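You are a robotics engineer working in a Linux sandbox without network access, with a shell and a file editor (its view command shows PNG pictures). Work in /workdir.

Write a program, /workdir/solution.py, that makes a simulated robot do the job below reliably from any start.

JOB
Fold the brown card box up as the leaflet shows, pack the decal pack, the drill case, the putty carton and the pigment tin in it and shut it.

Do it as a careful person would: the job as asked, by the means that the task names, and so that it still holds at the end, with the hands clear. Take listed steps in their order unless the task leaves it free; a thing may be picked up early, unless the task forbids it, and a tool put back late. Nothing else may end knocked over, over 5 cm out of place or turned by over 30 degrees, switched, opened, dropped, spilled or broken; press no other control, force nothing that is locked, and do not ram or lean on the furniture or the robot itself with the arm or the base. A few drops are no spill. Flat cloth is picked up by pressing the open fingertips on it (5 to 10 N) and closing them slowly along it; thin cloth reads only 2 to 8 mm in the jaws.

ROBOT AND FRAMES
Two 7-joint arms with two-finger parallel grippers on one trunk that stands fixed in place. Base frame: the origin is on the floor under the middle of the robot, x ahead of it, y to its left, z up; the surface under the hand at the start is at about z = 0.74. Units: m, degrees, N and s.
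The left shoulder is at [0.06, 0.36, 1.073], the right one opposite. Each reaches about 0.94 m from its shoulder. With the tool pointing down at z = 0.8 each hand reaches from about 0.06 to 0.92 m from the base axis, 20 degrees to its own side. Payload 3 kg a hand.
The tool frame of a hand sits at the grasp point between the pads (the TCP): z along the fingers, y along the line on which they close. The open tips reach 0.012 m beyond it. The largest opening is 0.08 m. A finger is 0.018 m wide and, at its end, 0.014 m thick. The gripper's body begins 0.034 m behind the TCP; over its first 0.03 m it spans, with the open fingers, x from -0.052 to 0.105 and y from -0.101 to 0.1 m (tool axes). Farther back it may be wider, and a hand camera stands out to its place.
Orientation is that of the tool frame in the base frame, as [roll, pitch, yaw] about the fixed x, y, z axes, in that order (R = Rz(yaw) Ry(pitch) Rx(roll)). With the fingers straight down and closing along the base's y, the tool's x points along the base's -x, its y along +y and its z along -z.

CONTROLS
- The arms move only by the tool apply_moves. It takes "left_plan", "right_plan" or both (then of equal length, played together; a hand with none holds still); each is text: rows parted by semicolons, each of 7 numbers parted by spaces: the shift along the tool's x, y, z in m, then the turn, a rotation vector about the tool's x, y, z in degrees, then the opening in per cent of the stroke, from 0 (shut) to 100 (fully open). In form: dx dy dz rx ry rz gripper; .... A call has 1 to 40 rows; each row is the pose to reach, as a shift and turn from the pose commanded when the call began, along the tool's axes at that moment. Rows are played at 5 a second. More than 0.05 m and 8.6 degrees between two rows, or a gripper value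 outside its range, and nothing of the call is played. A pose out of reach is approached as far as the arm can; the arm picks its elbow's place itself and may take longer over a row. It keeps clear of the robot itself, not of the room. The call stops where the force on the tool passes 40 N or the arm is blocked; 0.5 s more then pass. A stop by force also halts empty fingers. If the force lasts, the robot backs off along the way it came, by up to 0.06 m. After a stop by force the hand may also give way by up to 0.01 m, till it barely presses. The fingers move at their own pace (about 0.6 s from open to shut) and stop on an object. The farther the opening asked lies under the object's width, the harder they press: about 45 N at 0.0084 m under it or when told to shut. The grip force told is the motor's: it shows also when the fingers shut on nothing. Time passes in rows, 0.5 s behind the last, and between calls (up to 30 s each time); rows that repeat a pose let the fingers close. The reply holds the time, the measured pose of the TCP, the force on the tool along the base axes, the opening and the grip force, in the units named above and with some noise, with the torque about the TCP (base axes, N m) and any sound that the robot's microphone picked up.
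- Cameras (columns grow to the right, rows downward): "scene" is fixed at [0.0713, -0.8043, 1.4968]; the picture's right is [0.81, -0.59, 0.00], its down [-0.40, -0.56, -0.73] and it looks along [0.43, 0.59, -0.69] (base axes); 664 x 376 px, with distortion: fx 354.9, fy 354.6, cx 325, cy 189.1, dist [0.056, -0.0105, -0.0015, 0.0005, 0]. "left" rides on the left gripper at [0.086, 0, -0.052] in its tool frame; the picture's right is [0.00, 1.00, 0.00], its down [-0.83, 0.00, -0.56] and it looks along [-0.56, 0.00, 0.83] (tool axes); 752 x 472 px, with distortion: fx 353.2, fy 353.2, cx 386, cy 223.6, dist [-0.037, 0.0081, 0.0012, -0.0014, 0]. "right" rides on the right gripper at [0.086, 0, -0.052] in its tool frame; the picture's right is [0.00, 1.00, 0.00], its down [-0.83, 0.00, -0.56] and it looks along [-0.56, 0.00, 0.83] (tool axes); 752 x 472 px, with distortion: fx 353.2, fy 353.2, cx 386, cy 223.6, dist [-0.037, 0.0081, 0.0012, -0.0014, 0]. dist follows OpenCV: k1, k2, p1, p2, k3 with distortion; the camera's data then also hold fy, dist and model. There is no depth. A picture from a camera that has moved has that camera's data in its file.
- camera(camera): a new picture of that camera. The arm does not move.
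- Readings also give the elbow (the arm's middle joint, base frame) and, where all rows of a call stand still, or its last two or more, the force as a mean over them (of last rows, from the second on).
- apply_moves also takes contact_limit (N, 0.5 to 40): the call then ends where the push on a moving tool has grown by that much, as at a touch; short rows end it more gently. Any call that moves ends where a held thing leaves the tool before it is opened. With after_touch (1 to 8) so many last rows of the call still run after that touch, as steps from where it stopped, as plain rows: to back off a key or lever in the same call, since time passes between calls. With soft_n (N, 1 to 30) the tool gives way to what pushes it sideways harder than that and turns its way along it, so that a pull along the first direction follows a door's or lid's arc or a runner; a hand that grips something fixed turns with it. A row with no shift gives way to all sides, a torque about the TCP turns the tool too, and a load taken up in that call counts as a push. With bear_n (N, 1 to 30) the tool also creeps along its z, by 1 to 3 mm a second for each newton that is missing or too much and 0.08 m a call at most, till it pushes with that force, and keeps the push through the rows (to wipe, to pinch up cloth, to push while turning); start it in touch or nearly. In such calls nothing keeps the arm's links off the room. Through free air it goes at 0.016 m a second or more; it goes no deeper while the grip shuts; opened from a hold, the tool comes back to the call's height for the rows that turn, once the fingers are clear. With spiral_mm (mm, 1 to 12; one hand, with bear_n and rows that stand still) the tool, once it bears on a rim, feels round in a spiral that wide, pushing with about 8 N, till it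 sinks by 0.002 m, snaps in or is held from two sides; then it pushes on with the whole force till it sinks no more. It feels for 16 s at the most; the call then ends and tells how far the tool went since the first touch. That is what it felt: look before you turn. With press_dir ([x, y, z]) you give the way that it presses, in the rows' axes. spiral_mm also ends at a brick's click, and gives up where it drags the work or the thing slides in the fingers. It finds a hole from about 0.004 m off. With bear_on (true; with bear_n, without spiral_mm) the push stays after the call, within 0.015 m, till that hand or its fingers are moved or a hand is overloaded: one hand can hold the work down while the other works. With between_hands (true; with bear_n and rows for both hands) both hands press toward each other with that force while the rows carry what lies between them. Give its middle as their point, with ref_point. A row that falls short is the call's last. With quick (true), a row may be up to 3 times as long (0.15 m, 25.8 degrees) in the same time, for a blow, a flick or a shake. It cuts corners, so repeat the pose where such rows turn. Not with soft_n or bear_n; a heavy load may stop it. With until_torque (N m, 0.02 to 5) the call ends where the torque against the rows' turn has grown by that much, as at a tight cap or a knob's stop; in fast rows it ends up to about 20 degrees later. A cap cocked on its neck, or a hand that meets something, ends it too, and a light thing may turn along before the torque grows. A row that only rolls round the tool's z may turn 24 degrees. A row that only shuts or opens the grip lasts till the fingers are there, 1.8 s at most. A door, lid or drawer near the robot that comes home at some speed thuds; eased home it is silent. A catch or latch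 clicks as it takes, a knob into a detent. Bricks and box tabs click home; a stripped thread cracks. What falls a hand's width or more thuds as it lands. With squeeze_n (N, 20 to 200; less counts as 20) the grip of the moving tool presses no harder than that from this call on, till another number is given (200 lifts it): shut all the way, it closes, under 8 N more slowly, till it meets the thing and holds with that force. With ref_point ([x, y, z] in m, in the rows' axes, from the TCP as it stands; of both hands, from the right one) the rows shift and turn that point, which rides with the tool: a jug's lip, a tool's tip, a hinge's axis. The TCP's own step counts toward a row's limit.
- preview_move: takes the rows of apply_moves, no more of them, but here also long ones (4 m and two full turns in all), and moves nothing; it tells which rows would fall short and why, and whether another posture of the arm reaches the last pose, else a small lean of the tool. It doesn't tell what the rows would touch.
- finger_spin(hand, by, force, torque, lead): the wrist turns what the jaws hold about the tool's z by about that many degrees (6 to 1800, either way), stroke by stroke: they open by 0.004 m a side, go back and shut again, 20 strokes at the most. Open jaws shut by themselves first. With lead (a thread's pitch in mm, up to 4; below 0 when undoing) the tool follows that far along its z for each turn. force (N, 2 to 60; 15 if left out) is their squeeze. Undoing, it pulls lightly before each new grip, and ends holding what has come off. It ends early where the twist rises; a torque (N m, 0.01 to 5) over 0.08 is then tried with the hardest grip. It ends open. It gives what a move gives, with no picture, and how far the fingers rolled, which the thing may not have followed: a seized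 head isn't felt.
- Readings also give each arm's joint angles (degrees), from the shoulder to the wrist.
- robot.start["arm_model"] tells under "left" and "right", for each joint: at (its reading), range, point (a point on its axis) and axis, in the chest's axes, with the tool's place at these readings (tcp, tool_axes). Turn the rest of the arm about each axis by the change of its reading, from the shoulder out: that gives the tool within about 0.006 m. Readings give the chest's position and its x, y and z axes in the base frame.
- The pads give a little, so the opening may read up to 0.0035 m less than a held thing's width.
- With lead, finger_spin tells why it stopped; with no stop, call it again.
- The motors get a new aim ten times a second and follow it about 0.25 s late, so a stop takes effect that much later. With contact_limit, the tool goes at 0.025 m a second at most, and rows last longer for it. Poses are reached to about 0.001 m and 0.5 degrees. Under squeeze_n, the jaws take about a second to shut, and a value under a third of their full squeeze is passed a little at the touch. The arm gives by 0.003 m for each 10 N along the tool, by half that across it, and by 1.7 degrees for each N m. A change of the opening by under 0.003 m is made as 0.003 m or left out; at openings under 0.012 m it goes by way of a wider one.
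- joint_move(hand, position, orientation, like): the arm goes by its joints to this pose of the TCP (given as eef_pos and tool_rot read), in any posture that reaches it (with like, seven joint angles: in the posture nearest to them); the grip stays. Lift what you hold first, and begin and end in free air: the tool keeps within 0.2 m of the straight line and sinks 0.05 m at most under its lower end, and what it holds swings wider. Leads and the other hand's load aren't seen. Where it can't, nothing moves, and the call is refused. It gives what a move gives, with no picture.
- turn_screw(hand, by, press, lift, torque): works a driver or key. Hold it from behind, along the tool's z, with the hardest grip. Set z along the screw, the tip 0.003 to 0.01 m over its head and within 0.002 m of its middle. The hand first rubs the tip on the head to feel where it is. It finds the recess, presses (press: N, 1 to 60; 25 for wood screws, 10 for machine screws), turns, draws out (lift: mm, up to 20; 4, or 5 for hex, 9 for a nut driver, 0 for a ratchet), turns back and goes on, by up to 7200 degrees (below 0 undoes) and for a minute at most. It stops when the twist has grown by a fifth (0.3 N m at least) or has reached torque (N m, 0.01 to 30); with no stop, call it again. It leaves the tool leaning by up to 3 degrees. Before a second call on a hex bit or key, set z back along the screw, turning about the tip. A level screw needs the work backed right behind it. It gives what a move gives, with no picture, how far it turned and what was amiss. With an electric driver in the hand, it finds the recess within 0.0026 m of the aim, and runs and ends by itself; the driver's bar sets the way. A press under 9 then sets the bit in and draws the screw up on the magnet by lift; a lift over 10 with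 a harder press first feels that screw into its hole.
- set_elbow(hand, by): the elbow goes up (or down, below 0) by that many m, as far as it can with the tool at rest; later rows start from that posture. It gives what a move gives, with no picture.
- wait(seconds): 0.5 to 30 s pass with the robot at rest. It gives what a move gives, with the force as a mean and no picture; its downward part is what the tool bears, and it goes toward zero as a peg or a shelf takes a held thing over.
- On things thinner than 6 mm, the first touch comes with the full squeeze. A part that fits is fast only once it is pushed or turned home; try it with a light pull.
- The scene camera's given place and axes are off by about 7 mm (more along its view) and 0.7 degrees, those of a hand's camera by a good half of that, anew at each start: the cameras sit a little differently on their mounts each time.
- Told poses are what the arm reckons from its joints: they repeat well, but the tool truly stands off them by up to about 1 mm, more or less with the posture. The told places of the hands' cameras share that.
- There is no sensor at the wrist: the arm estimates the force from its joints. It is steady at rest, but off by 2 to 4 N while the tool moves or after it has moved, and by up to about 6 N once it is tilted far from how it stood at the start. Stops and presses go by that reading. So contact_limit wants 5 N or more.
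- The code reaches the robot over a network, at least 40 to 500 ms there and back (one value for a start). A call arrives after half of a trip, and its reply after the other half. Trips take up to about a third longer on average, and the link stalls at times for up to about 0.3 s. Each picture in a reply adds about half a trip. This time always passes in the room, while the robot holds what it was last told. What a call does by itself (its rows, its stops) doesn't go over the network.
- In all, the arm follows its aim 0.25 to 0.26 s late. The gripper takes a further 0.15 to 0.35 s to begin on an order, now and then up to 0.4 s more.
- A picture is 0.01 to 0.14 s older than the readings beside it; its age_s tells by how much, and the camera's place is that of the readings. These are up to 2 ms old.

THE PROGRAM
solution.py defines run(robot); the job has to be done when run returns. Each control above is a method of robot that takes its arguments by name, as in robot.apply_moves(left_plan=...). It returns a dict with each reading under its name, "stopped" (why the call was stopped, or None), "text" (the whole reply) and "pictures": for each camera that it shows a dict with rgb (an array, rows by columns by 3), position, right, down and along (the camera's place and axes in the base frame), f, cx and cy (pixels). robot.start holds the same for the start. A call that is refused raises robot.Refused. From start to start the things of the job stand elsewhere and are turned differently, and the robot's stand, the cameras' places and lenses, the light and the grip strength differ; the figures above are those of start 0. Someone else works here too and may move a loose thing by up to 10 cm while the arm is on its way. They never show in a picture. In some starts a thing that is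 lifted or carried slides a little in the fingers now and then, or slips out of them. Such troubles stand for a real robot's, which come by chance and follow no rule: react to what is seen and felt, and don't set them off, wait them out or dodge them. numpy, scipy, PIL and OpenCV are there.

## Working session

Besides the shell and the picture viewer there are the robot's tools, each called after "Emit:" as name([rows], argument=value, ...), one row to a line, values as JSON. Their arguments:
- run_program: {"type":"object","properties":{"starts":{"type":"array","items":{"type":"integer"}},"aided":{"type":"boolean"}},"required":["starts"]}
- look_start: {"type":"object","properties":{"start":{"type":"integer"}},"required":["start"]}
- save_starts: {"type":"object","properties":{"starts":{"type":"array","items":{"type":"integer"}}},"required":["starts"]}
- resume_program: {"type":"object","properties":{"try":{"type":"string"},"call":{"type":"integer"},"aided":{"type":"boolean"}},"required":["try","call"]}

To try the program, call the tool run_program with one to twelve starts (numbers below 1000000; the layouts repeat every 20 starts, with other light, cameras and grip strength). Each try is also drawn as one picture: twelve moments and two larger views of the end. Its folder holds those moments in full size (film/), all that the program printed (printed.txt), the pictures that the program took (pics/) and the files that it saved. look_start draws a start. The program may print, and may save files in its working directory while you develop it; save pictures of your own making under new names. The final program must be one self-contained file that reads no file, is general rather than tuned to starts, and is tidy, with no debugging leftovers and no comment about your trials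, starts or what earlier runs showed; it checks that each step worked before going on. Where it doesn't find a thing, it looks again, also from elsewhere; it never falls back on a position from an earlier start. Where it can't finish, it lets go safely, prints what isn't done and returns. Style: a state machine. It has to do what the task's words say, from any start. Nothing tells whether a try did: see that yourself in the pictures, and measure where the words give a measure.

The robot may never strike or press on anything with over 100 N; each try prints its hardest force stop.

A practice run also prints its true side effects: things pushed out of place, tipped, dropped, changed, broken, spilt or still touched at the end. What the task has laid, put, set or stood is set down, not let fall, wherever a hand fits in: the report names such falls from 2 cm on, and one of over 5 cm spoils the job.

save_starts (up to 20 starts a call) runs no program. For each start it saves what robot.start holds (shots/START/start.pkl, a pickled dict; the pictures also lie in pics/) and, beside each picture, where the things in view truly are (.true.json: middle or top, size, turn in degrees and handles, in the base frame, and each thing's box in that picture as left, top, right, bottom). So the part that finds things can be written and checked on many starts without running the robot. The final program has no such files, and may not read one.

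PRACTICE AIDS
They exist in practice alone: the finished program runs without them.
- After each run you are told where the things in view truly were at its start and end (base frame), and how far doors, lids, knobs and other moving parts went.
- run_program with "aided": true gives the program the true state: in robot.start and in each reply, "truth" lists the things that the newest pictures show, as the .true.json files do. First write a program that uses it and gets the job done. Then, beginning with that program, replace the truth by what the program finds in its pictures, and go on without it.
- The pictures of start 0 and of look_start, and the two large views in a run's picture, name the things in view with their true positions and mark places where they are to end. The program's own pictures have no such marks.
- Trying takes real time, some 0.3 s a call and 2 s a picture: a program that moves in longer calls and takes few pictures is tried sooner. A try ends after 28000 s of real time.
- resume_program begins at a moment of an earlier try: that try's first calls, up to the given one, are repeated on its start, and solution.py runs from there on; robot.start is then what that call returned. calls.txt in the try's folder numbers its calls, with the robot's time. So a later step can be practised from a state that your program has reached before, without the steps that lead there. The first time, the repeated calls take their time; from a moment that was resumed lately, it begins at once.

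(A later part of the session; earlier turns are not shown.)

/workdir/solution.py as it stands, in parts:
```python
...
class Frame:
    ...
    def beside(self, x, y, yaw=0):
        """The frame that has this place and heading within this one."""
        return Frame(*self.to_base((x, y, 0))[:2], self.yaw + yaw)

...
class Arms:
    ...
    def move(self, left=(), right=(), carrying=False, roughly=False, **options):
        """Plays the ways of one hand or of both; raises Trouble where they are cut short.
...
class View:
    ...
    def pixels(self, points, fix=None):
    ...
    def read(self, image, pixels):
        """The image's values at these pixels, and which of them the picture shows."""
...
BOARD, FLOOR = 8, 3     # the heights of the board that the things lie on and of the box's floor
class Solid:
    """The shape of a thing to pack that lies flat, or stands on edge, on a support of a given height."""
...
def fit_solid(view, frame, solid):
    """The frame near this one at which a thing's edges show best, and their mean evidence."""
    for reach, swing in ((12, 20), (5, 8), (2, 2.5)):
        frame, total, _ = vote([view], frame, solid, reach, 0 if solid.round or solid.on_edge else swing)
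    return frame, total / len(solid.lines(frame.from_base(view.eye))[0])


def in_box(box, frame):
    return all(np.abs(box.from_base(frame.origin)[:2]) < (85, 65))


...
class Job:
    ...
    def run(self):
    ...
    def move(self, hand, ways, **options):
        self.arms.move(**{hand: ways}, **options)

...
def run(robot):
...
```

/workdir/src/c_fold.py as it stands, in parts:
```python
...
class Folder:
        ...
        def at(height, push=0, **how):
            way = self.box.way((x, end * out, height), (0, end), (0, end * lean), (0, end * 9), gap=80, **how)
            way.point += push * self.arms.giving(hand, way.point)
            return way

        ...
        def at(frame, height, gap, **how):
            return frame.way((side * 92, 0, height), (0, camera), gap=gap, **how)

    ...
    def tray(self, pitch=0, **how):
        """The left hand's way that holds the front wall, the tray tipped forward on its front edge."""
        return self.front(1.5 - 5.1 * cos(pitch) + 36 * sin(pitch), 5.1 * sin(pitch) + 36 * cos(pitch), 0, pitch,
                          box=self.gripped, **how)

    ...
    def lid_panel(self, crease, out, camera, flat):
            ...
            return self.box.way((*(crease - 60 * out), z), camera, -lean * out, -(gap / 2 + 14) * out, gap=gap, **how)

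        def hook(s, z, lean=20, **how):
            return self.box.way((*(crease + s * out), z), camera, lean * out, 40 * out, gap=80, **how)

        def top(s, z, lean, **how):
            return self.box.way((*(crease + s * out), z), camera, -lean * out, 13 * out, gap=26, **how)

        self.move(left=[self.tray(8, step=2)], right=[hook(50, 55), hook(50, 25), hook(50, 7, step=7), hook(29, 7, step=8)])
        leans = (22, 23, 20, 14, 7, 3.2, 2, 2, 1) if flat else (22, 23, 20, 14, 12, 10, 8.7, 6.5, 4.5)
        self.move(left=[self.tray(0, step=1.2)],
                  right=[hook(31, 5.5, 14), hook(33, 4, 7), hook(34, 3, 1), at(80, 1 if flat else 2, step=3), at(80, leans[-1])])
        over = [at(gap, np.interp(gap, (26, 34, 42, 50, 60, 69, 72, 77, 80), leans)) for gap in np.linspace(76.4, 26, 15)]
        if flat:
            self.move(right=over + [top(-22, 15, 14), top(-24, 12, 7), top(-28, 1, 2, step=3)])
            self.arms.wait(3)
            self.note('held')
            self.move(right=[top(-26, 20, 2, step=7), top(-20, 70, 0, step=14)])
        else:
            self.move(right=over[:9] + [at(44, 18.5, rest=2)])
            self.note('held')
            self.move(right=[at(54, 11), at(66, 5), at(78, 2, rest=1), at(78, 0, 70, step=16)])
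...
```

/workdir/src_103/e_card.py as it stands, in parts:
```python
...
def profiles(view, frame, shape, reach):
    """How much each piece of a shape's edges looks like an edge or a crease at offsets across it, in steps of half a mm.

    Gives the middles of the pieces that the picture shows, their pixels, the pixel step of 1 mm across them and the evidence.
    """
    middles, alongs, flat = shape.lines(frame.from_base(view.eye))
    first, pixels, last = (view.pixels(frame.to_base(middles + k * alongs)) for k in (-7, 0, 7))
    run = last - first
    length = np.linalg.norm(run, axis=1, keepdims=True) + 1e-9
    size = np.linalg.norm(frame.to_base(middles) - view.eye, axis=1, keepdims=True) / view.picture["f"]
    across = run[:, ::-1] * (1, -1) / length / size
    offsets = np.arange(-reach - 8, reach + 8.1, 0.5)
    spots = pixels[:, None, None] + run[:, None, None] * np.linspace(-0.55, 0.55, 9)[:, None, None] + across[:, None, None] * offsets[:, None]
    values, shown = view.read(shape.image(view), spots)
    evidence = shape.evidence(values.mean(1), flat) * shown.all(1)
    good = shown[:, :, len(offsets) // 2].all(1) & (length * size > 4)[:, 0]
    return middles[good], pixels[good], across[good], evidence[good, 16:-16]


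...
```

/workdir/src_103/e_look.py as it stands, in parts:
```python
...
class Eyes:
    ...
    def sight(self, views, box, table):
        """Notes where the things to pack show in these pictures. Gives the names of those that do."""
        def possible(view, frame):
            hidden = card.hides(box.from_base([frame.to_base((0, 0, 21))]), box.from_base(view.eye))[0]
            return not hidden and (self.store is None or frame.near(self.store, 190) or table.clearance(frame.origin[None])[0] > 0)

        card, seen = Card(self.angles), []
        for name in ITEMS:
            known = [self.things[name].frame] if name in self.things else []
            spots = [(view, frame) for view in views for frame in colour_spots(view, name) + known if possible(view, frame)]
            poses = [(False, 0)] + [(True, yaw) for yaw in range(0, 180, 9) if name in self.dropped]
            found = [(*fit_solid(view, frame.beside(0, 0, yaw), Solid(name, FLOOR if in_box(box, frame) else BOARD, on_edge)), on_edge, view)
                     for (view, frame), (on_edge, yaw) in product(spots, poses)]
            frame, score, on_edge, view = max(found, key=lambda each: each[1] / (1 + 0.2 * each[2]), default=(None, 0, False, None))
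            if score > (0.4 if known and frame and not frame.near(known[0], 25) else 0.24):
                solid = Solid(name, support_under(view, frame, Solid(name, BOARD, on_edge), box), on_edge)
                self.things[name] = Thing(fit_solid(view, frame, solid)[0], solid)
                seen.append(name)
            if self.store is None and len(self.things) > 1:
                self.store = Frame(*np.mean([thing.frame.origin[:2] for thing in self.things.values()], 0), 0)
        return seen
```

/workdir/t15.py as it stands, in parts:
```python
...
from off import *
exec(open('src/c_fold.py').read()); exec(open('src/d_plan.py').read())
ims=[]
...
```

```bash
cd /workdir && cat src/b_view.py src/d_plan.py src/e_item.py
```

```text
MOUNT_ERROR = np.array([3, 3, 5, 0.35, 0.35, 0.35])
# The corners of what a gripper hides, in its own axes: a finger's tip and knuckle, and the body.
FINGER = [list(product((-10, 10), (-2, 16), (13, -10))), [*product((-11, 11), (3, 26), (-10,)), *product((-12, 12), (3, 32), (-34,))]]
BODY = [list(product((-22, 22), (-98, 98), (-34, -110))), list(product((-50, 105), (-35, 35), (-45, -230)))]


class View:
    """A picture with the camera that took it. fix is the mount's error: a shift and a turn in the camera's axes."""

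    def __init__(self, picture, hand, grippers, fixes, carrying=False):
        self.picture, self.hand, self.fixes = picture, hand, fixes
        self.rgb = picture["rgb"].astype(np.float32)
        self.shade, self.logs = np.log(self.rgb.mean(2) + 6), np.log(self.rgb + 6)
        red, green, blue = cv2.split(np.log(cv2.GaussianBlur(self.rgb, (0, 0), 1.2) + 4))
        self.redness, self.warmth = red - green, green - blue     # wood and card are warm, grey and white are not
        self.told = 1000 * np.array(picture["position"]), np.stack([picture[k] for k in ("right", "down", "along")], 1)
        self.open = np.ones(self.shade.shape, np.uint8)
        for each, ((point, axes), gap) in grippers.items():
            parts = [[(x, side * (gap / 2 + y), z) for x, y, z in part] for side in (-1, 1) for part in FINGER]
            parts += BODY if each != hand else [list(product((-45, 45), (-gap / 2, gap / 2), (2, 22)))] * carrying
            for part in parts:
                outline = self.pixels(point + np.array(part) @ axes.T, np.zeros(6))
                outline = np.int32(outline[np.isfinite(outline[:, 0])])
                if len(outline):
                    cv2.fillConvexPoly(self.open, cv2.convexHull(outline), 0)
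        self.open = cv2.erode(self.open, np.ones((25, 25), np.uint8), borderValue=1)

    @property
    def eye(self):
        return self.told[0] + self.told[1] @ self.fixes[self.hand][:3]

    def pixels(self, points, fix=None):
        fix = self.fixes[self.hand] if fix is None else fix
        p = ((points - self.told[0]) @ self.told[1] - fix[:3]) @ turn(fix[3:])
        depth = np.where(p[..., 2] > 1, p[..., 2], np.nan)
        a, b = p[..., 0] / depth, p[..., 1] / depth
        k1, k2, p1, p2, k3 = self.picture.get("dist", np.zeros(5))
        r = np.where(a * a + b * b < 3, a * a + b * b, np.nan)
        scale = 1 + r * (k1 + r * (k2 + r * k3))
        return np.stack([self.picture["cx"] + self.picture["f"] * (a * scale + 2 * p1 * a * b + p2 * (r + 2 * a * a)),
                         self.picture["cy"] + self.picture.get("fy", self.picture["f"])
                         * (b * scale + 2 * p2 * a * b + p1 * (r + 2 * b * b))], -1)

    def read(self, image, pixels):
        """The image's values at these pixels, and which of them the picture shows."""
        if not pixels.size:
            return np.zeros(pixels.shape[:-1] + image.shape[2:]), np.zeros(pixels.shape[:-1], bool)
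        flat = np.nan_to_num(pixels, nan=-9).astype(np.float32).reshape(-1, pixels.shape[-2], 2)
        values = cv2.remap(image, flat, None, cv2.INTER_LINEAR, borderMode=cv2.BORDER_REPLICATE)
        shown = cv2.remap(self.open, flat, None, cv2.INTER_NEAREST) > 0
        return values.reshape(pixels.shape[:-1] + image.shape[2:]), shown.reshape(pixels.shape[:-1])

    def plan(self, image, grid, height):
        """The image laid on a level plane, at the (x, y) of a grid."""
        return self.read(image, self.pixels(np.dstack([grid, np.full(grid.shape[:2], TABLE + height)])))


def grid_of(xs, ys):
    return np.dstack(np.meshgrid(xs, ys, indexing="ij")).astype(float)


# The creases that show on the flat blank: the axis that each runs along, its place on the other one, its two ends.
CREASES = [(0, -71.5, -28, 28), (0, 71.5, -84, 84), (0, 125, -80, 80), (0, 257, -78, 78), (0, -124.8, -80, 80)] + [
    crease for side in (-1, 1) for crease in ((1, side * 91.5, -62, 62), (1, side * 87, 142, 246),
                                              (0, -68.3, side * 119 - 19, side * 119 + 19),
                                              (0, 68.3, side * 119 - 19, side * 119 + 19))]


def find_blank(views, around=(520, -170), reach=(440, 520), cell=2.5):
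    """Searches the table for the blank's pattern of creases. Gives its frame and how well the pattern showed."""
    grid = grid_of(*(c + np.arange(-r, r + 1, cell) for c, r in zip(around, reach)))
    bends, weight = np.zeros((3,) + grid.shape[:2], np.float32), np.zeros(grid.shape[:2], np.float32)
    for view in views:
        shade, shown = view.plan(view.shade, grid, 3)
        shown = cv2.erode(np.uint8(shown & (view.plan(view.warmth, grid, 3)[0] > 0.17)), np.ones((5, 5), np.uint8))
        shade = cv2.GaussianBlur(shade, (0, 0), 3.0 / cell)
        for bend, (rows, columns) in zip(bends, ((2, 0), (1, 1), (0, 2))):
            bend += shown * cv2.Sobel(shade, cv2.CV_32F, columns, rows) / 4
        weight += shown
    bends /= np.maximum(weight, 1)
    best = (0, None)
    for yaw in np.arange(0, 180, 1.5):
        c, s = cos(yaw), sin(yaw)
        across = (s * s * bends[0] - 2 * s * c * bends[1] + c * c * bends[2],
                  c * c * bends[0] + 2 * s * c * bends[1] + s * s * bends[2])
        pieces = [np.clip(sum(moved(bend, np.array(way) * k) for k in range(-3, 4)) / 7 / 0.008, -1, 1)
                  for bend, way in zip(across, ((c, s), (-s, c)))]
        for flip in (1, -1):
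            score = np.zeros_like(weight)
            for axis, place, first, last in CREASES:
                for along in np.arange(first + 9, last - 8, 18):
                    x, y = (along, place) if axis == 0 else (place, along)
                    add_moved(score, pieces[axis], flip * np.array([c * x - s * y, s * x + c * y]) / cell)
            spot = np.unravel_index(score.argmax(), score.shape)
            if score[spot] > best[0]:
                best = score[spot], Frame(*grid[spot], yaw + (0 if flip > 0 else 180))
    return best[1], best[0] / sum(len(np.arange(first + 9, last - 8, 18)) for _, _, first, last in CREASES)


def moved(image, by):
    return cv2.warpAffine(image, np.float32([[1, 0, -by[1]], [0, 1, -by[0]]]), image.shape[::-1])


def add_moved(total, image, by):
    (i, j), (n, m) = np.int32(np.round(by)), image.shape
    total[max(0, -i):n - max(0, i), max(0, -j):m - max(0, j)] += image[max(0, i):n - max(0, -i), max(0, j):m - max(0, -j)]


def fit(groups, mounts=()):
    """The frames that best suit the marks; a group is a frame and [(view, marks)] taken while the box lay still.

    The errors of the cameras' mounts that are named are fitted along.
    """
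    fixes, count = groups[0][1][0][0].fixes, 3 * len(groups)

    def misses(values):
        trial = fixes | dict(zip(mounts, values[count:].reshape(-1, 6)))
        return [np.concatenate([((view.pixels(Frame(*pose).to_base(places), trial[view.hand]) - pixels) * normals).sum(1)
                                for view, (places, pixels, normals) in found])
                for pose, (_, found) in zip(values[:count].reshape(-1, 3), groups)]

    values = np.concatenate([(box.x, box.y, box.yaw) for box, _ in groups] + [fixes[hand] for hand in mounts])
    trust = np.r_[np.zeros(count), np.tile(MOUNT_ERROR, len(mounts)) ** -2.0]
    for tolerance in (8, 4, 2, 1, 1, 1):
        miss = np.nan_to_num(np.concatenate(misses(values)))
        slopes = np.nan_to_num(np.stack([(np.concatenate(misses(values + step)) - miss) / 0.01
                                         for step in 0.01 * np.eye(len(values))], 1))
        weighted = slopes.T / (1 + (miss / tolerance) ** 2)
        values = values - np.linalg.solve(weighted @ slopes + np.diag(trust + 1e-3), weighted @ miss + trust * values)
    fixes.update(zip(mounts, values[count:].reshape(-1, 6)))
    return [Frame(*pose) for pose in values[:count].reshape(-1, 3)]


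class Table:
    """What is known of the table top: its near edge and how far each spot is from anything that stands on it."""

    CORNER, CELL = np.array([120.0, -900.0]), 5.0

    def __init__(self, views, box):
        grid = grid_of(np.arange(self.CORNER[0], 1100, self.CELL), np.arange(self.CORNER[1], 600, self.CELL))
        card = box.to_base([(x, y, 3) for x in range(-80, 81, 20) for y in range(-160, 241, 20)])[None]
        bare, known = np.zeros(grid.shape[:2], bool), np.zeros(grid.shape[:2], bool)
        for view in views:
            colours = np.dstack([view.warmth, view.shade])
            samples, shown = view.read(colours, view.pixels(card))
            if shown.sum() > 20:
                plan, seen = view.plan(colours, grid, 0)
                warmer, lighter = np.moveaxis(plan - np.median(samples[shown], 0), -1, 0)
                wood = seen & (warmer > -0.12 - np.clip(0.13 * lighter, -0.06, 0.05))
                bare |= cv2.morphologyEx(np.uint8(wood), cv2.MORPH_OPEN, np.ones((5, 5))) > 0
                known |= seen
        columns = np.flatnonzero(np.abs(grid[0, :, 1] - box.y) < 450)
        rise = gaussian_filter1d(np.where(known, bare - 0.5, 0)[:, columns], 2, axis=0, order=1)
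        _, self.slope, self.edge = max(
            (map_coordinates(rise, [(edge + slope * grid[0, columns, 1] - self.CORNER[0]) / self.CELL,
                                    range(len(columns))], order=1).sum(), slope, edge)
            for slope in np.arange(-0.1, 0.101, 0.01) for edge in np.arange(150, box.x, 2.5))
        taken = known & ~bare & (self.inside(grid) > 25)
        taken = cv2.morphologyEx(np.uint8(taken), cv2.MORPH_OPEN, np.ones((3, 3)))
        for outline in cv2.findContours(taken, cv2.RETR_EXTERNAL, cv2.CHAIN_APPROX_SIMPLE)[0]:
            hull = cv2.convexHull(outline)
            cv2.fillPoly(taken, [hull if cv2.contourArea(hull) < 1.4 * cv2.contourArea(outline) else outline], 1)
        taken = cv2.morphologyEx(taken, cv2.MORPH_CLOSE, cv2.getStructuringElement(cv2.MORPH_ELLIPSE, (21, 21)))
        self.room = self.CELL * (distance_transform_edt(1 - taken) - distance_transform_edt(taken))

    def inside(self, points):
        """How far points lie behind the near edge."""
        return points[..., 0] - self.edge - self.slope * points[..., 1]

    def clearance(self, points):
        cells = np.moveaxis((points[..., :2] - self.CORNER) / self.CELL, -1, 0)
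        return map_coordinates(self.room, cells, order=1, mode="nearest")


BASE = Frame(0, 0, 0)
MIDDLE = np.array([0, 58, 0])
LID = [(x * side, y) for side in (-1, 1) for x, y in ((92, -72), (92, 0), (92, 72), (132, 185), (132, 236), (70, 302))] + [
    (0, y) for y in range(-72, 303, 62)]
STRIP = LID + [(x * side, y) for side in (-1, 1) for x, y in ((45, -185), (86, -182), (50, -130), (105, -128))]
BLANK = STRIP + [(x * side, y) for side in (-1, 1) for x, y in ((135, -127), (144, -108), (144, -55), (144, 0), (144, 55), (144, 108))]
EAR_ROOM = [(165, 25), (205, 100), (205, 160)]
STEPS = [("side crease", 1), ("side wall", 1), ("side crease", -1), ("side wall", -1),
         ("back ear", -1), ("back ear", 1), ("front ear", 1), ("front ear", -1),
         ("front wall", 0), ("inner wall", 0), ("wing", 1), ("wing", -1), ("flap", 0), ("back wall", 0)]


def needs(step, side):
    """The spots of the box's frame that have to be free for a step, and those over which each wrist comes."""
    tray = LID + [(x, -170) for x in (-90, 0, 90)]
    if step == "side crease":
        return BLANK + [(side * 245, 30), (side * 245, 75), (side * 165, 160)], {"right": [(side * 155, 52)], "left": [(0, -140)]}
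    if step == "side wall":
        return BLANK + [(side * 192, 10), (side * 192, 45), (0, -240)], {"right": [(side * 122, 25)], "left": [(0, -207)]}
    if step == "back ear":
        return STRIP + [(side * x, y) for x, y in EAR_ROOM] + [(0, -240)], {"right": [(side * 145, 115)], "left": [(0, -207)]}
    if step == "front ear":
        return STRIP + [(side * x, -y) for x, y in EAR_ROOM], {"right": [(0, 260)], "left": [(side * 145, -115)]}
    if step in ("front wall", "inner wall"):
        return STRIP + [(0, -210)], {"right": [(0, 260)], "left": [(0, 32)]}
    if step == "wing":
        return tray + [(side * 200, 195), (side * 200, 235)], {"right": [(side * 190, 215), (0, 215)], "left": [(0, -60)]}
    return tray + [(0, 380)], {"right": [(0, 215), (0, 400)], "left": [(-50, 0), (0, -220)]}


def spread(x, y, yaw, spots):
    """Where spots of the box come to lie for many places of it at once."""
    x, y, yaw = (np.asarray(value, float)[..., None] for value in (x, y, yaw))
    along, across = np.array(spots, float).T
    return np.stack([x + cos(yaw) * along - sin(yaw) * across, y + sin(yaw) * along + cos(yaw) * across], -1)


def strain(hand, spots):
    """By how much spots are too near to a shoulder or too far from it."""
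    reach = np.linalg.norm(spots - SHOULDERS[hand], axis=-1)
    return np.maximum(np.maximum(310 - reach, reach - 765), 0)


def work_place(table, box, steps):
    """A place for the box that suits the first of these steps and, less so, the next; None where it lies well enough."""
    def cost(step, *place):
        room, wrists = needs(*step)
        borne = [(60, -72), (60, 72), (50, -150), (50, 170)] + [(step[1] * 140, 55)] * (step[0] == "side crease")
        tight = np.maximum(18 - table.clearance(spread(*place, room)).min(-1), 0)
        over = np.maximum(12 - table.inside(spread(*place, borne)).min(-1), 0)
        reach = sum(strain(hand, spread(*place, wrists[hand])).max(-1) for hand in HANDS)
        return (tight ** 2 + over ** 2) / 10 + (reach / 6) ** 2 + (wrap(place[2] - 183) / 13) ** 4

    x, y, yaw = places = np.meshgrid(np.arange(340, 700, 5), np.arange(-380, 40, 10), np.arange(162, 205, 3))
    first = cost(steps[0], *places)
    if cost(steps[0], box.x, box.y, box.yaw) < first.min() + 4:
        return None
    costs = 3 * first + sum(np.minimum(cost(step, *places), 6) for step in steps[1:5] if step in STEPS)
    costs += (np.hypot(x - box.x, y - box.y) / 120) ** 2 + (np.hypot(x - 530, y + 130) / 120) ** 2 + ((yaw - 182) / 12) ** 2
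    return Frame(*(values.flat[costs.argmin()] for values in places))


def first_wall(table, box):
    """The side wall that is easiest to fold where the blank lies, and the hand for it."""
    def cost(hand, side):
        place, end = (box.x, box.y, box.yaw), end_of(hand, box.yaw)
        room = table.clearance(spread(*place, [(side * 245, 30 * end), (side * 245, 75 * end)]))
        wrists = {hand: [(side * 155, 52 * end), (side * 135, 110 * end), (side * 65, 25 * end)],
                  OTHER[hand]: [(side * -30, -140 * end), (0, -207 * end)]}
        reach = sum(strain(each, spread(*place, wrists[each])).max() for each in HANDS)
        return 3 * max(18 - room.min(), 0) + reach / 2 + 15 * (hand == "left") + 2 * (side * cos(box.yaw) > 0)

    return min(product(HANDS, (1, -1)), key=lambda choice: cost(*choice))


def slide_plan(table, box, place, sides):
    """How to take the card to a new place by a side wall: the hand, the wall and the frames to pass.

    The frames lie on a bow that keeps the card off the things around.
    """
    first, last, best = box.to_base(MIDDLE)[:2], place.to_base(MIDDLE)[:2], (np.inf,)
    swing = wrap(place.yaw - box.yaw)
    outline = [(x, y) for x, y in BLANK if not (y < 130 and abs(x) > 110 and np.sign(x) in sides)]
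    for swing in [swing] + [swing - 360 * np.sign(swing)] * int(abs(swing) > 150):
        for bow in product(range(-120, 121, 20), repeat=2):
            length = np.linalg.norm(last - first) + 3 * np.linalg.norm(bow) + 3.3 * abs(swing)
            steps = np.linspace(0, 1, int(length / 22) + 3)
            yaws = box.yaw + swing * steps
            middles = first + np.outer(steps, last - first) + np.outer(4 * steps * (1 - steps), bow)
            poses = *(middles - spread(0, 0, yaws, [MIDDLE[:2]])[:, 0]).T, yaws
            tight = np.maximum(15 - table.clearance(spread(*poses, outline)).min(1), 0)
            over = np.maximum(60 - table.inside(middles), 0)
            for hand, side in product(HANDS, sides):
                reach = strain(hand, spread(*poses, [(side * 92, 0)])[:, 0])
                body = 2 * np.maximum(-table.clearance(spread(*poses, [(side * 165, 0)])[:, 0]), 0) * (side * cos(yaws) > 0)
                cost = np.sum(tight ** 2 + over ** 2 + body ** 2 + (reach / 2) ** 2) + length + 100 * (hand == "left") - side
                if cost < best[0]:
                    best = cost, hand, side, [Frame(*pose) for pose in zip(*poses)][1:]
    return best[1:]


# The things to pack: length, width and height; where each goes in the box and how it is turned there;
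# how far along from its middle it is gripped; and how much a pixel's redness and warmth look like its colour.
Item = namedtuple("Item", "size slot grip colour")
ITEMS = {"decal pack": Item((66, 40, 16), (-40, -11, 0), 0, lambda red, warm: np.minimum(warm / 2 - red - 0.1, warm)),
         "drill case": Item((58, 36, 17), (42, -13, 0), 0, lambda red, warm: np.minimum(-warm - 0.08, 0.08 - red)),
         "pigment tin": Item((39, 39, 18), (39, 36, 90), 0, lambda red, warm: np.minimum(red - 0.3, red - warm - 0.15)),
         "putty carton": Item((82, 26, 18), (-26, 42, 0), 12, lambda red, warm: np.minimum(red + warm / 2 - 0.66, warm - 0.45))}
Thing = namedtuple("Thing", "frame solid")
Load = namedtuple("Load", "grip solid along")
BOARD, FLOOR = 8, 3     # the heights of the board that the things lie on and of the box's floor


class Solid:
    """The shape of a thing to pack that lies flat, or stands on edge, on a support of a given height."""

    radius = 45

    def __init__(self, name, support, on_edge=False):
        self.name, self.support, self.on_edge = name, support, on_edge
        self.length, across, thick = ITEMS[name].size
        self.width, self.height = (thick, across) if on_edge else (across, thick)
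        self.round, self.grip_height = self.length == self.width, support + thick - 8
        square = np.array([(1, 1), (-1, 1), (-1, -1), (1, -1), (1, 1)])
        self.face = np.array([(cos(a), sin(a)) for a in range(0, 361, 30)]) if self.length == across else square
        self.middles, self.alongs = pieces_of([(square if on_edge else self.face) * (self.length / 2, self.width / 2)], support, 13)

    def lines(self, eye):
        """Its outline as seen from eye: along the foot of the sides that face it, and along the top of the others."""
        if self.on_edge:
            corners = np.array([(x, y, z + 1) for x, z in self.face for y in (-1, 1)]) * (self.length, self.width, self.height) / 2
            shadow = eye[:2] + (corners[:, :2] - eye[:2]) / (1 - corners[:, 2:] / (eye[2] - self.support))
            hull = cv2.convexHull(np.float32(shadow))[:, 0]
            middles, alongs = pieces_of([np.vstack([hull, hull[0]])], self.support, 13)
            return middles, alongs, np.zeros(len(middles), bool)
        behind = (np.cross(self.alongs, UP) * (eye - self.middles)).sum(1, keepdims=True) < 0
        return self.middles + behind * self.height * UP, self.alongs, np.zeros(len(behind), bool)

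    def image(self, view):
        return np.clip(ITEMS[self.name].colour(view.redness, view.warmth) / 0.25, -0.5, 0.5)

    @staticmethod
    def evidence(match, _):
        """Its colour ends at its outline."""
        return 10 * gaussian_filter1d(match, 4, order=1)

    def clearance(self, points):
        """How far points of its frame lie beside it."""
        if self.round:
            return np.linalg.norm(points[..., :2], axis=-1) - self.width / 2
        return (np.abs(points[..., :2]) - (self.length / 2, self.width / 2)).max(-1)


def colour_spots(view, name):
    """The frames of the patches in a picture that have a thing's colour and about its size."""
    (length, width, height), colour = ITEMS[name].size, ITEMS[name].colour
    grid = grid_of(np.arange(150, 950, 2.5), np.arange(-650, 620, 2.5))
    match, shown = view.plan(colour(view.redness, view.warmth), grid, BOARD + height - 3)
    mask = cv2.morphologyEx(np.uint8(shown & (match > 0)), cv2.MORPH_CLOSE, np.ones((7, 7)))
    frames = []
    for outline in cv2.findContours(mask, cv2.RETR_EXTERNAL, cv2.CHAIN_APPROX_SIMPLE)[0]:
        (x, y), sides, angle = cv2.minAreaRect(np.float32(grid[outline[:, 0, 1], outline[:, 0, 0]]))
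        if 0.25 < sides[0] * sides[1] / (length * width) < 3 and max(sides) < length + 45:
            frames.append(Frame(x, y, angle + 90 * (sides[0] < sides[1])))
    return frames


def fit_solid(view, frame, solid):
    """The frame near this one at which a thing's edges show best, and their mean evidence."""
    for reach, swing in ((12, 20), (5, 8), (2, 2.5)):
        frame, total, _ = vote([view], frame, solid, reach, 0 if solid.round or solid.on_edge else swing)
    return frame, total / len(solid.lines(frame.from_base(view.eye))[0])


def in_box(box, frame):
    return all(np.abs(box.from_base(frame.origin)[:2]) < (85, 65))


def off_box(x, y):
    """How far points of the box's frame keep outside its walls."""
    return np.maximum(np.abs(x) - 94, np.abs(y) - 74).min()


def support_under(view, frame, solid, box):
    """The height of what a thing lies on: the box's floor, the grey board or the bare table."""
    if in_box(box, frame):
        return FLOOR
    warmth, shown = view.read(view.warmth, view.pixels(frame.to_base(solid.middles + 16 * np.cross(solid.alongs, UP))[None]))
    return BOARD if (shown & (warmth < 0.22)).mean() > 0.3 else 0


def room_for(points, others):
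    """How far these points keep from the other things."""
    return min([other.solid.clearance(other.frame.from_base(points)).min() for other in others] + [20])


def body_room(frame, solid, others, box):
    """How far a thing at this frame keeps from the others and, in the box, from where the wings and the flap go in."""
    points = frame.to_base(np.vstack([solid.middles + k * solid.alongs for k in (-6.5, 6.5)] + [solid.middles / 2]))
    x, y, _ = box.from_base(points).T
    walls = min(79 - np.abs(x).max(), y.min() + 53, 62 - y.max())
    return min(room_for(points, others), walls if in_box(box, frame) else off_box(x, y))


def finger_room(grip, gap, others, box):
    """How far the fingers, open by gap, keep from the other things and from the walls of the box."""
    tips = grip.to_base([(x, side * (gap / 2 + y), 0) for side in (-1, 1) for x in (-9, 0, 9) for y in (0, 7, 14)])
    x, y, _ = box.from_base(grip.to_base([(x, side * (gap / 2 + 27), 0) for side in (-1, 1) for x in (-10, 10)])).T
    walls = min(91 - np.abs(x).max(), y.min() + 64, (np.where(np.abs(x) > 29, 65, 90) - y).min())
    return min(room_for(tips, others), walls if in_box(box, grip) else off_box(x, y))


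def handy(frame):
    """The frame, turned by half a turn where that suits the left wrist better."""
    return Frame(frame.x, frame.y, 45 + (frame.yaw - 45) % 180)


def best_grip(thing, others, box):
    """The grip across a thing's width that has most room: that room, the grip, its offset along the thing and the slack."""
    solid, wish = thing.solid, ITEMS[thing.solid.name].grip
    frame, choices = handy(thing.frame), []
    for change, slack in product((0, -1, 1, -2, 2, -3, 3), (12, 7)):
        along = 0 if solid.round else wish + 5 * change
        grip = Frame(frame.x, frame.y, 135 + 25 * change) if solid.round else frame.beside(along, 0)
        room = finger_room(grip, solid.width + slack, others, box)
        choices.append((min(room, 2.5) + slack / 4 - 0.3 * abs(change), room, grip, along, slack))
    return max(choices, key=lambda choice: choice[0])[1:]


def free_spot(thing, others, box, table):
    """The nearest frame on the same support at which the fingers get round a thing both ways; None if it can't be taken there."""
    solid = thing.solid
    if solid.length > 70 or finger_room(thing.frame.beside(0, 0, 90), solid.length + 10, others, box) < -2:
        return None
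    for x, y in sorted(product(range(-80, 81, 8), repeat=2), key=np.linalg.norm):
        frame = thing.frame.beside(x, y)
        bare = table.clearance(frame.to_base(solid.middles * 0.6))
        if ((bare.max() < 0 if solid.support == BOARD else bare.min() > 20) and body_room(frame, solid, others, box) > 4
                and finger_room(frame, solid.width + 12, others, box) > 5
                and finger_room(frame.beside(0, 0, 90), solid.length + 10, others, box) > 2):
            return frame
    return None


def free_slot(solid, along, others, box):
    """The frame in the box, as near to a thing's own slot as may be, where it and the fingers have room."""
    def cost(x, y, yaw):
        frame = box.beside(x, y, -yaw)
        fingers = finger_room(frame.beside(along, 0), solid.width + 7, others, box)
        tight = max(2.5 - body_room(frame, solid, others, box), 0) + max(1 - fingers, 0)
        return tight ** 2 + np.hypot(x - slot[0], y - slot[1]) / 4 + (yaw != slot[2])

    slot = ITEMS[solid.name].slot
    places = [(slot[0] + x, slot[1] + y, slot[2]) for x, y in product(range(-6, 7), repeat=2)]
    x, y, yaw = min(places + list(product(range(-64, 65, 4), range(-40, 49, 4), (0, 90))), key=lambda place: cost(*place))
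    return box.beside(x, y, -yaw)
```

```bash
cd /workdir && python3 - <<'E'
s=open('src/e_card.py').read()
old='''    spots = pixels[:, None, None] + run[:, None, None] * np.linspace(-0.55, 0.55, 9)[:, None, None] + across[:, None, None] * offsets[:, None]
'''
new='''    spots = (pixels[:, None, None] + run[:, None, None] * np.linspace(-0.55, 0.55, 9)[:, None, None]
             + across[:, None, None] * offsets[:, None])
'''
assert old in s; open('src/e_card.py','w').write(s.replace(old,new))
s=open('src/e_look.py').read()
old='''            found = [(*fit_solid(view, frame.beside(0, 0, yaw), Solid(name, FLOOR if in_box(box, frame) else BOARD, on_edge)), on_edge, view)
                     for (view, frame), (on_edge, yaw) in product(spots, poses)]
'''
new='''            found = [(*fit_solid(view, frame.beside(0, 0, yaw), Solid(name, FLOOR if in_box(box, frame) else BOARD, on_edge)),
                      on_edge, view) for (view, frame), (on_edge, yaw) in product(spots, poses)]
'''
assert old in s; open('src/e_look.py','w').write(s.replace(old,new))
s=open('src/c_fold.py').read()
old='''        self.move(left=[self.tray(8, step=2)], right=[hook(50, 55), hook(50, 25), hook(50, 7, step=7), hook(29, 7, step=8)])
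        leans = (22, 23, 20, 14, 7, 3.2, 2, 2, 1) if flat else (22, 23, 20, 14, 12, 10, 8.7, 6.5, 4.5)
        self.move(left=[self.tray(0, step=1.2)],
                  right=[hook(31, 5.5, 14), hook(33, 4, 7), hook(34, 3, 1), at(80, 1 if flat else 2, step=3), at(80, leans[-1])])
        over = [at(gap, np.interp(gap, (26, 34, 42, 50, 60, 69, 72, 77, 80), leans)) for gap in np.linspace(76.4, 26, 15)]
'''
new='''        landing = [at(80, 1, step=3)] if flat else [at(80, 2, step=3), at(80, 4.5)]
        leans = (22, 23, 20, 14, 7, 3.2, 2, 2) if flat else (22, 23, 20, 14, 12, 10, 8.7, 6.5)
        over = [at(gap, np.interp(gap, (26, 34, 42, 50, 60, 69, 72, 77), leans)) for gap in np.linspace(76.4, 26, 15)]
        self.move(left=[self.tray(8, step=2)], right=[hook(50, 55), hook(50, 25), hook(50, 7, step=7), hook(29, 7, step=8)])
        self.move(left=[self.tray(0, step=1.2)], right=[hook(31, 5.5, 14), hook(33, 4, 7), hook(34, 3, 1)] + landing)
'''
assert old in s; open('src/c_fold.py','w').write(s.replace(old,new))
E
python3 final.py && python3 lint.py solution.py | grep -v 'unused local\|in top'; python3 -c "import solution"; cp -r src src_108; cp solution.py final_108.py; grep -n 'open(\|pickle\|truth\|Spy\|note(' solution.py; md5sum solution.py
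```

```text
unused globals ['_', 'outline_of', 'run']
unread attrs []
longest line 136 lines 1700
23c029c40ecbe08e1517c1051d3b43ac  solution.py
```

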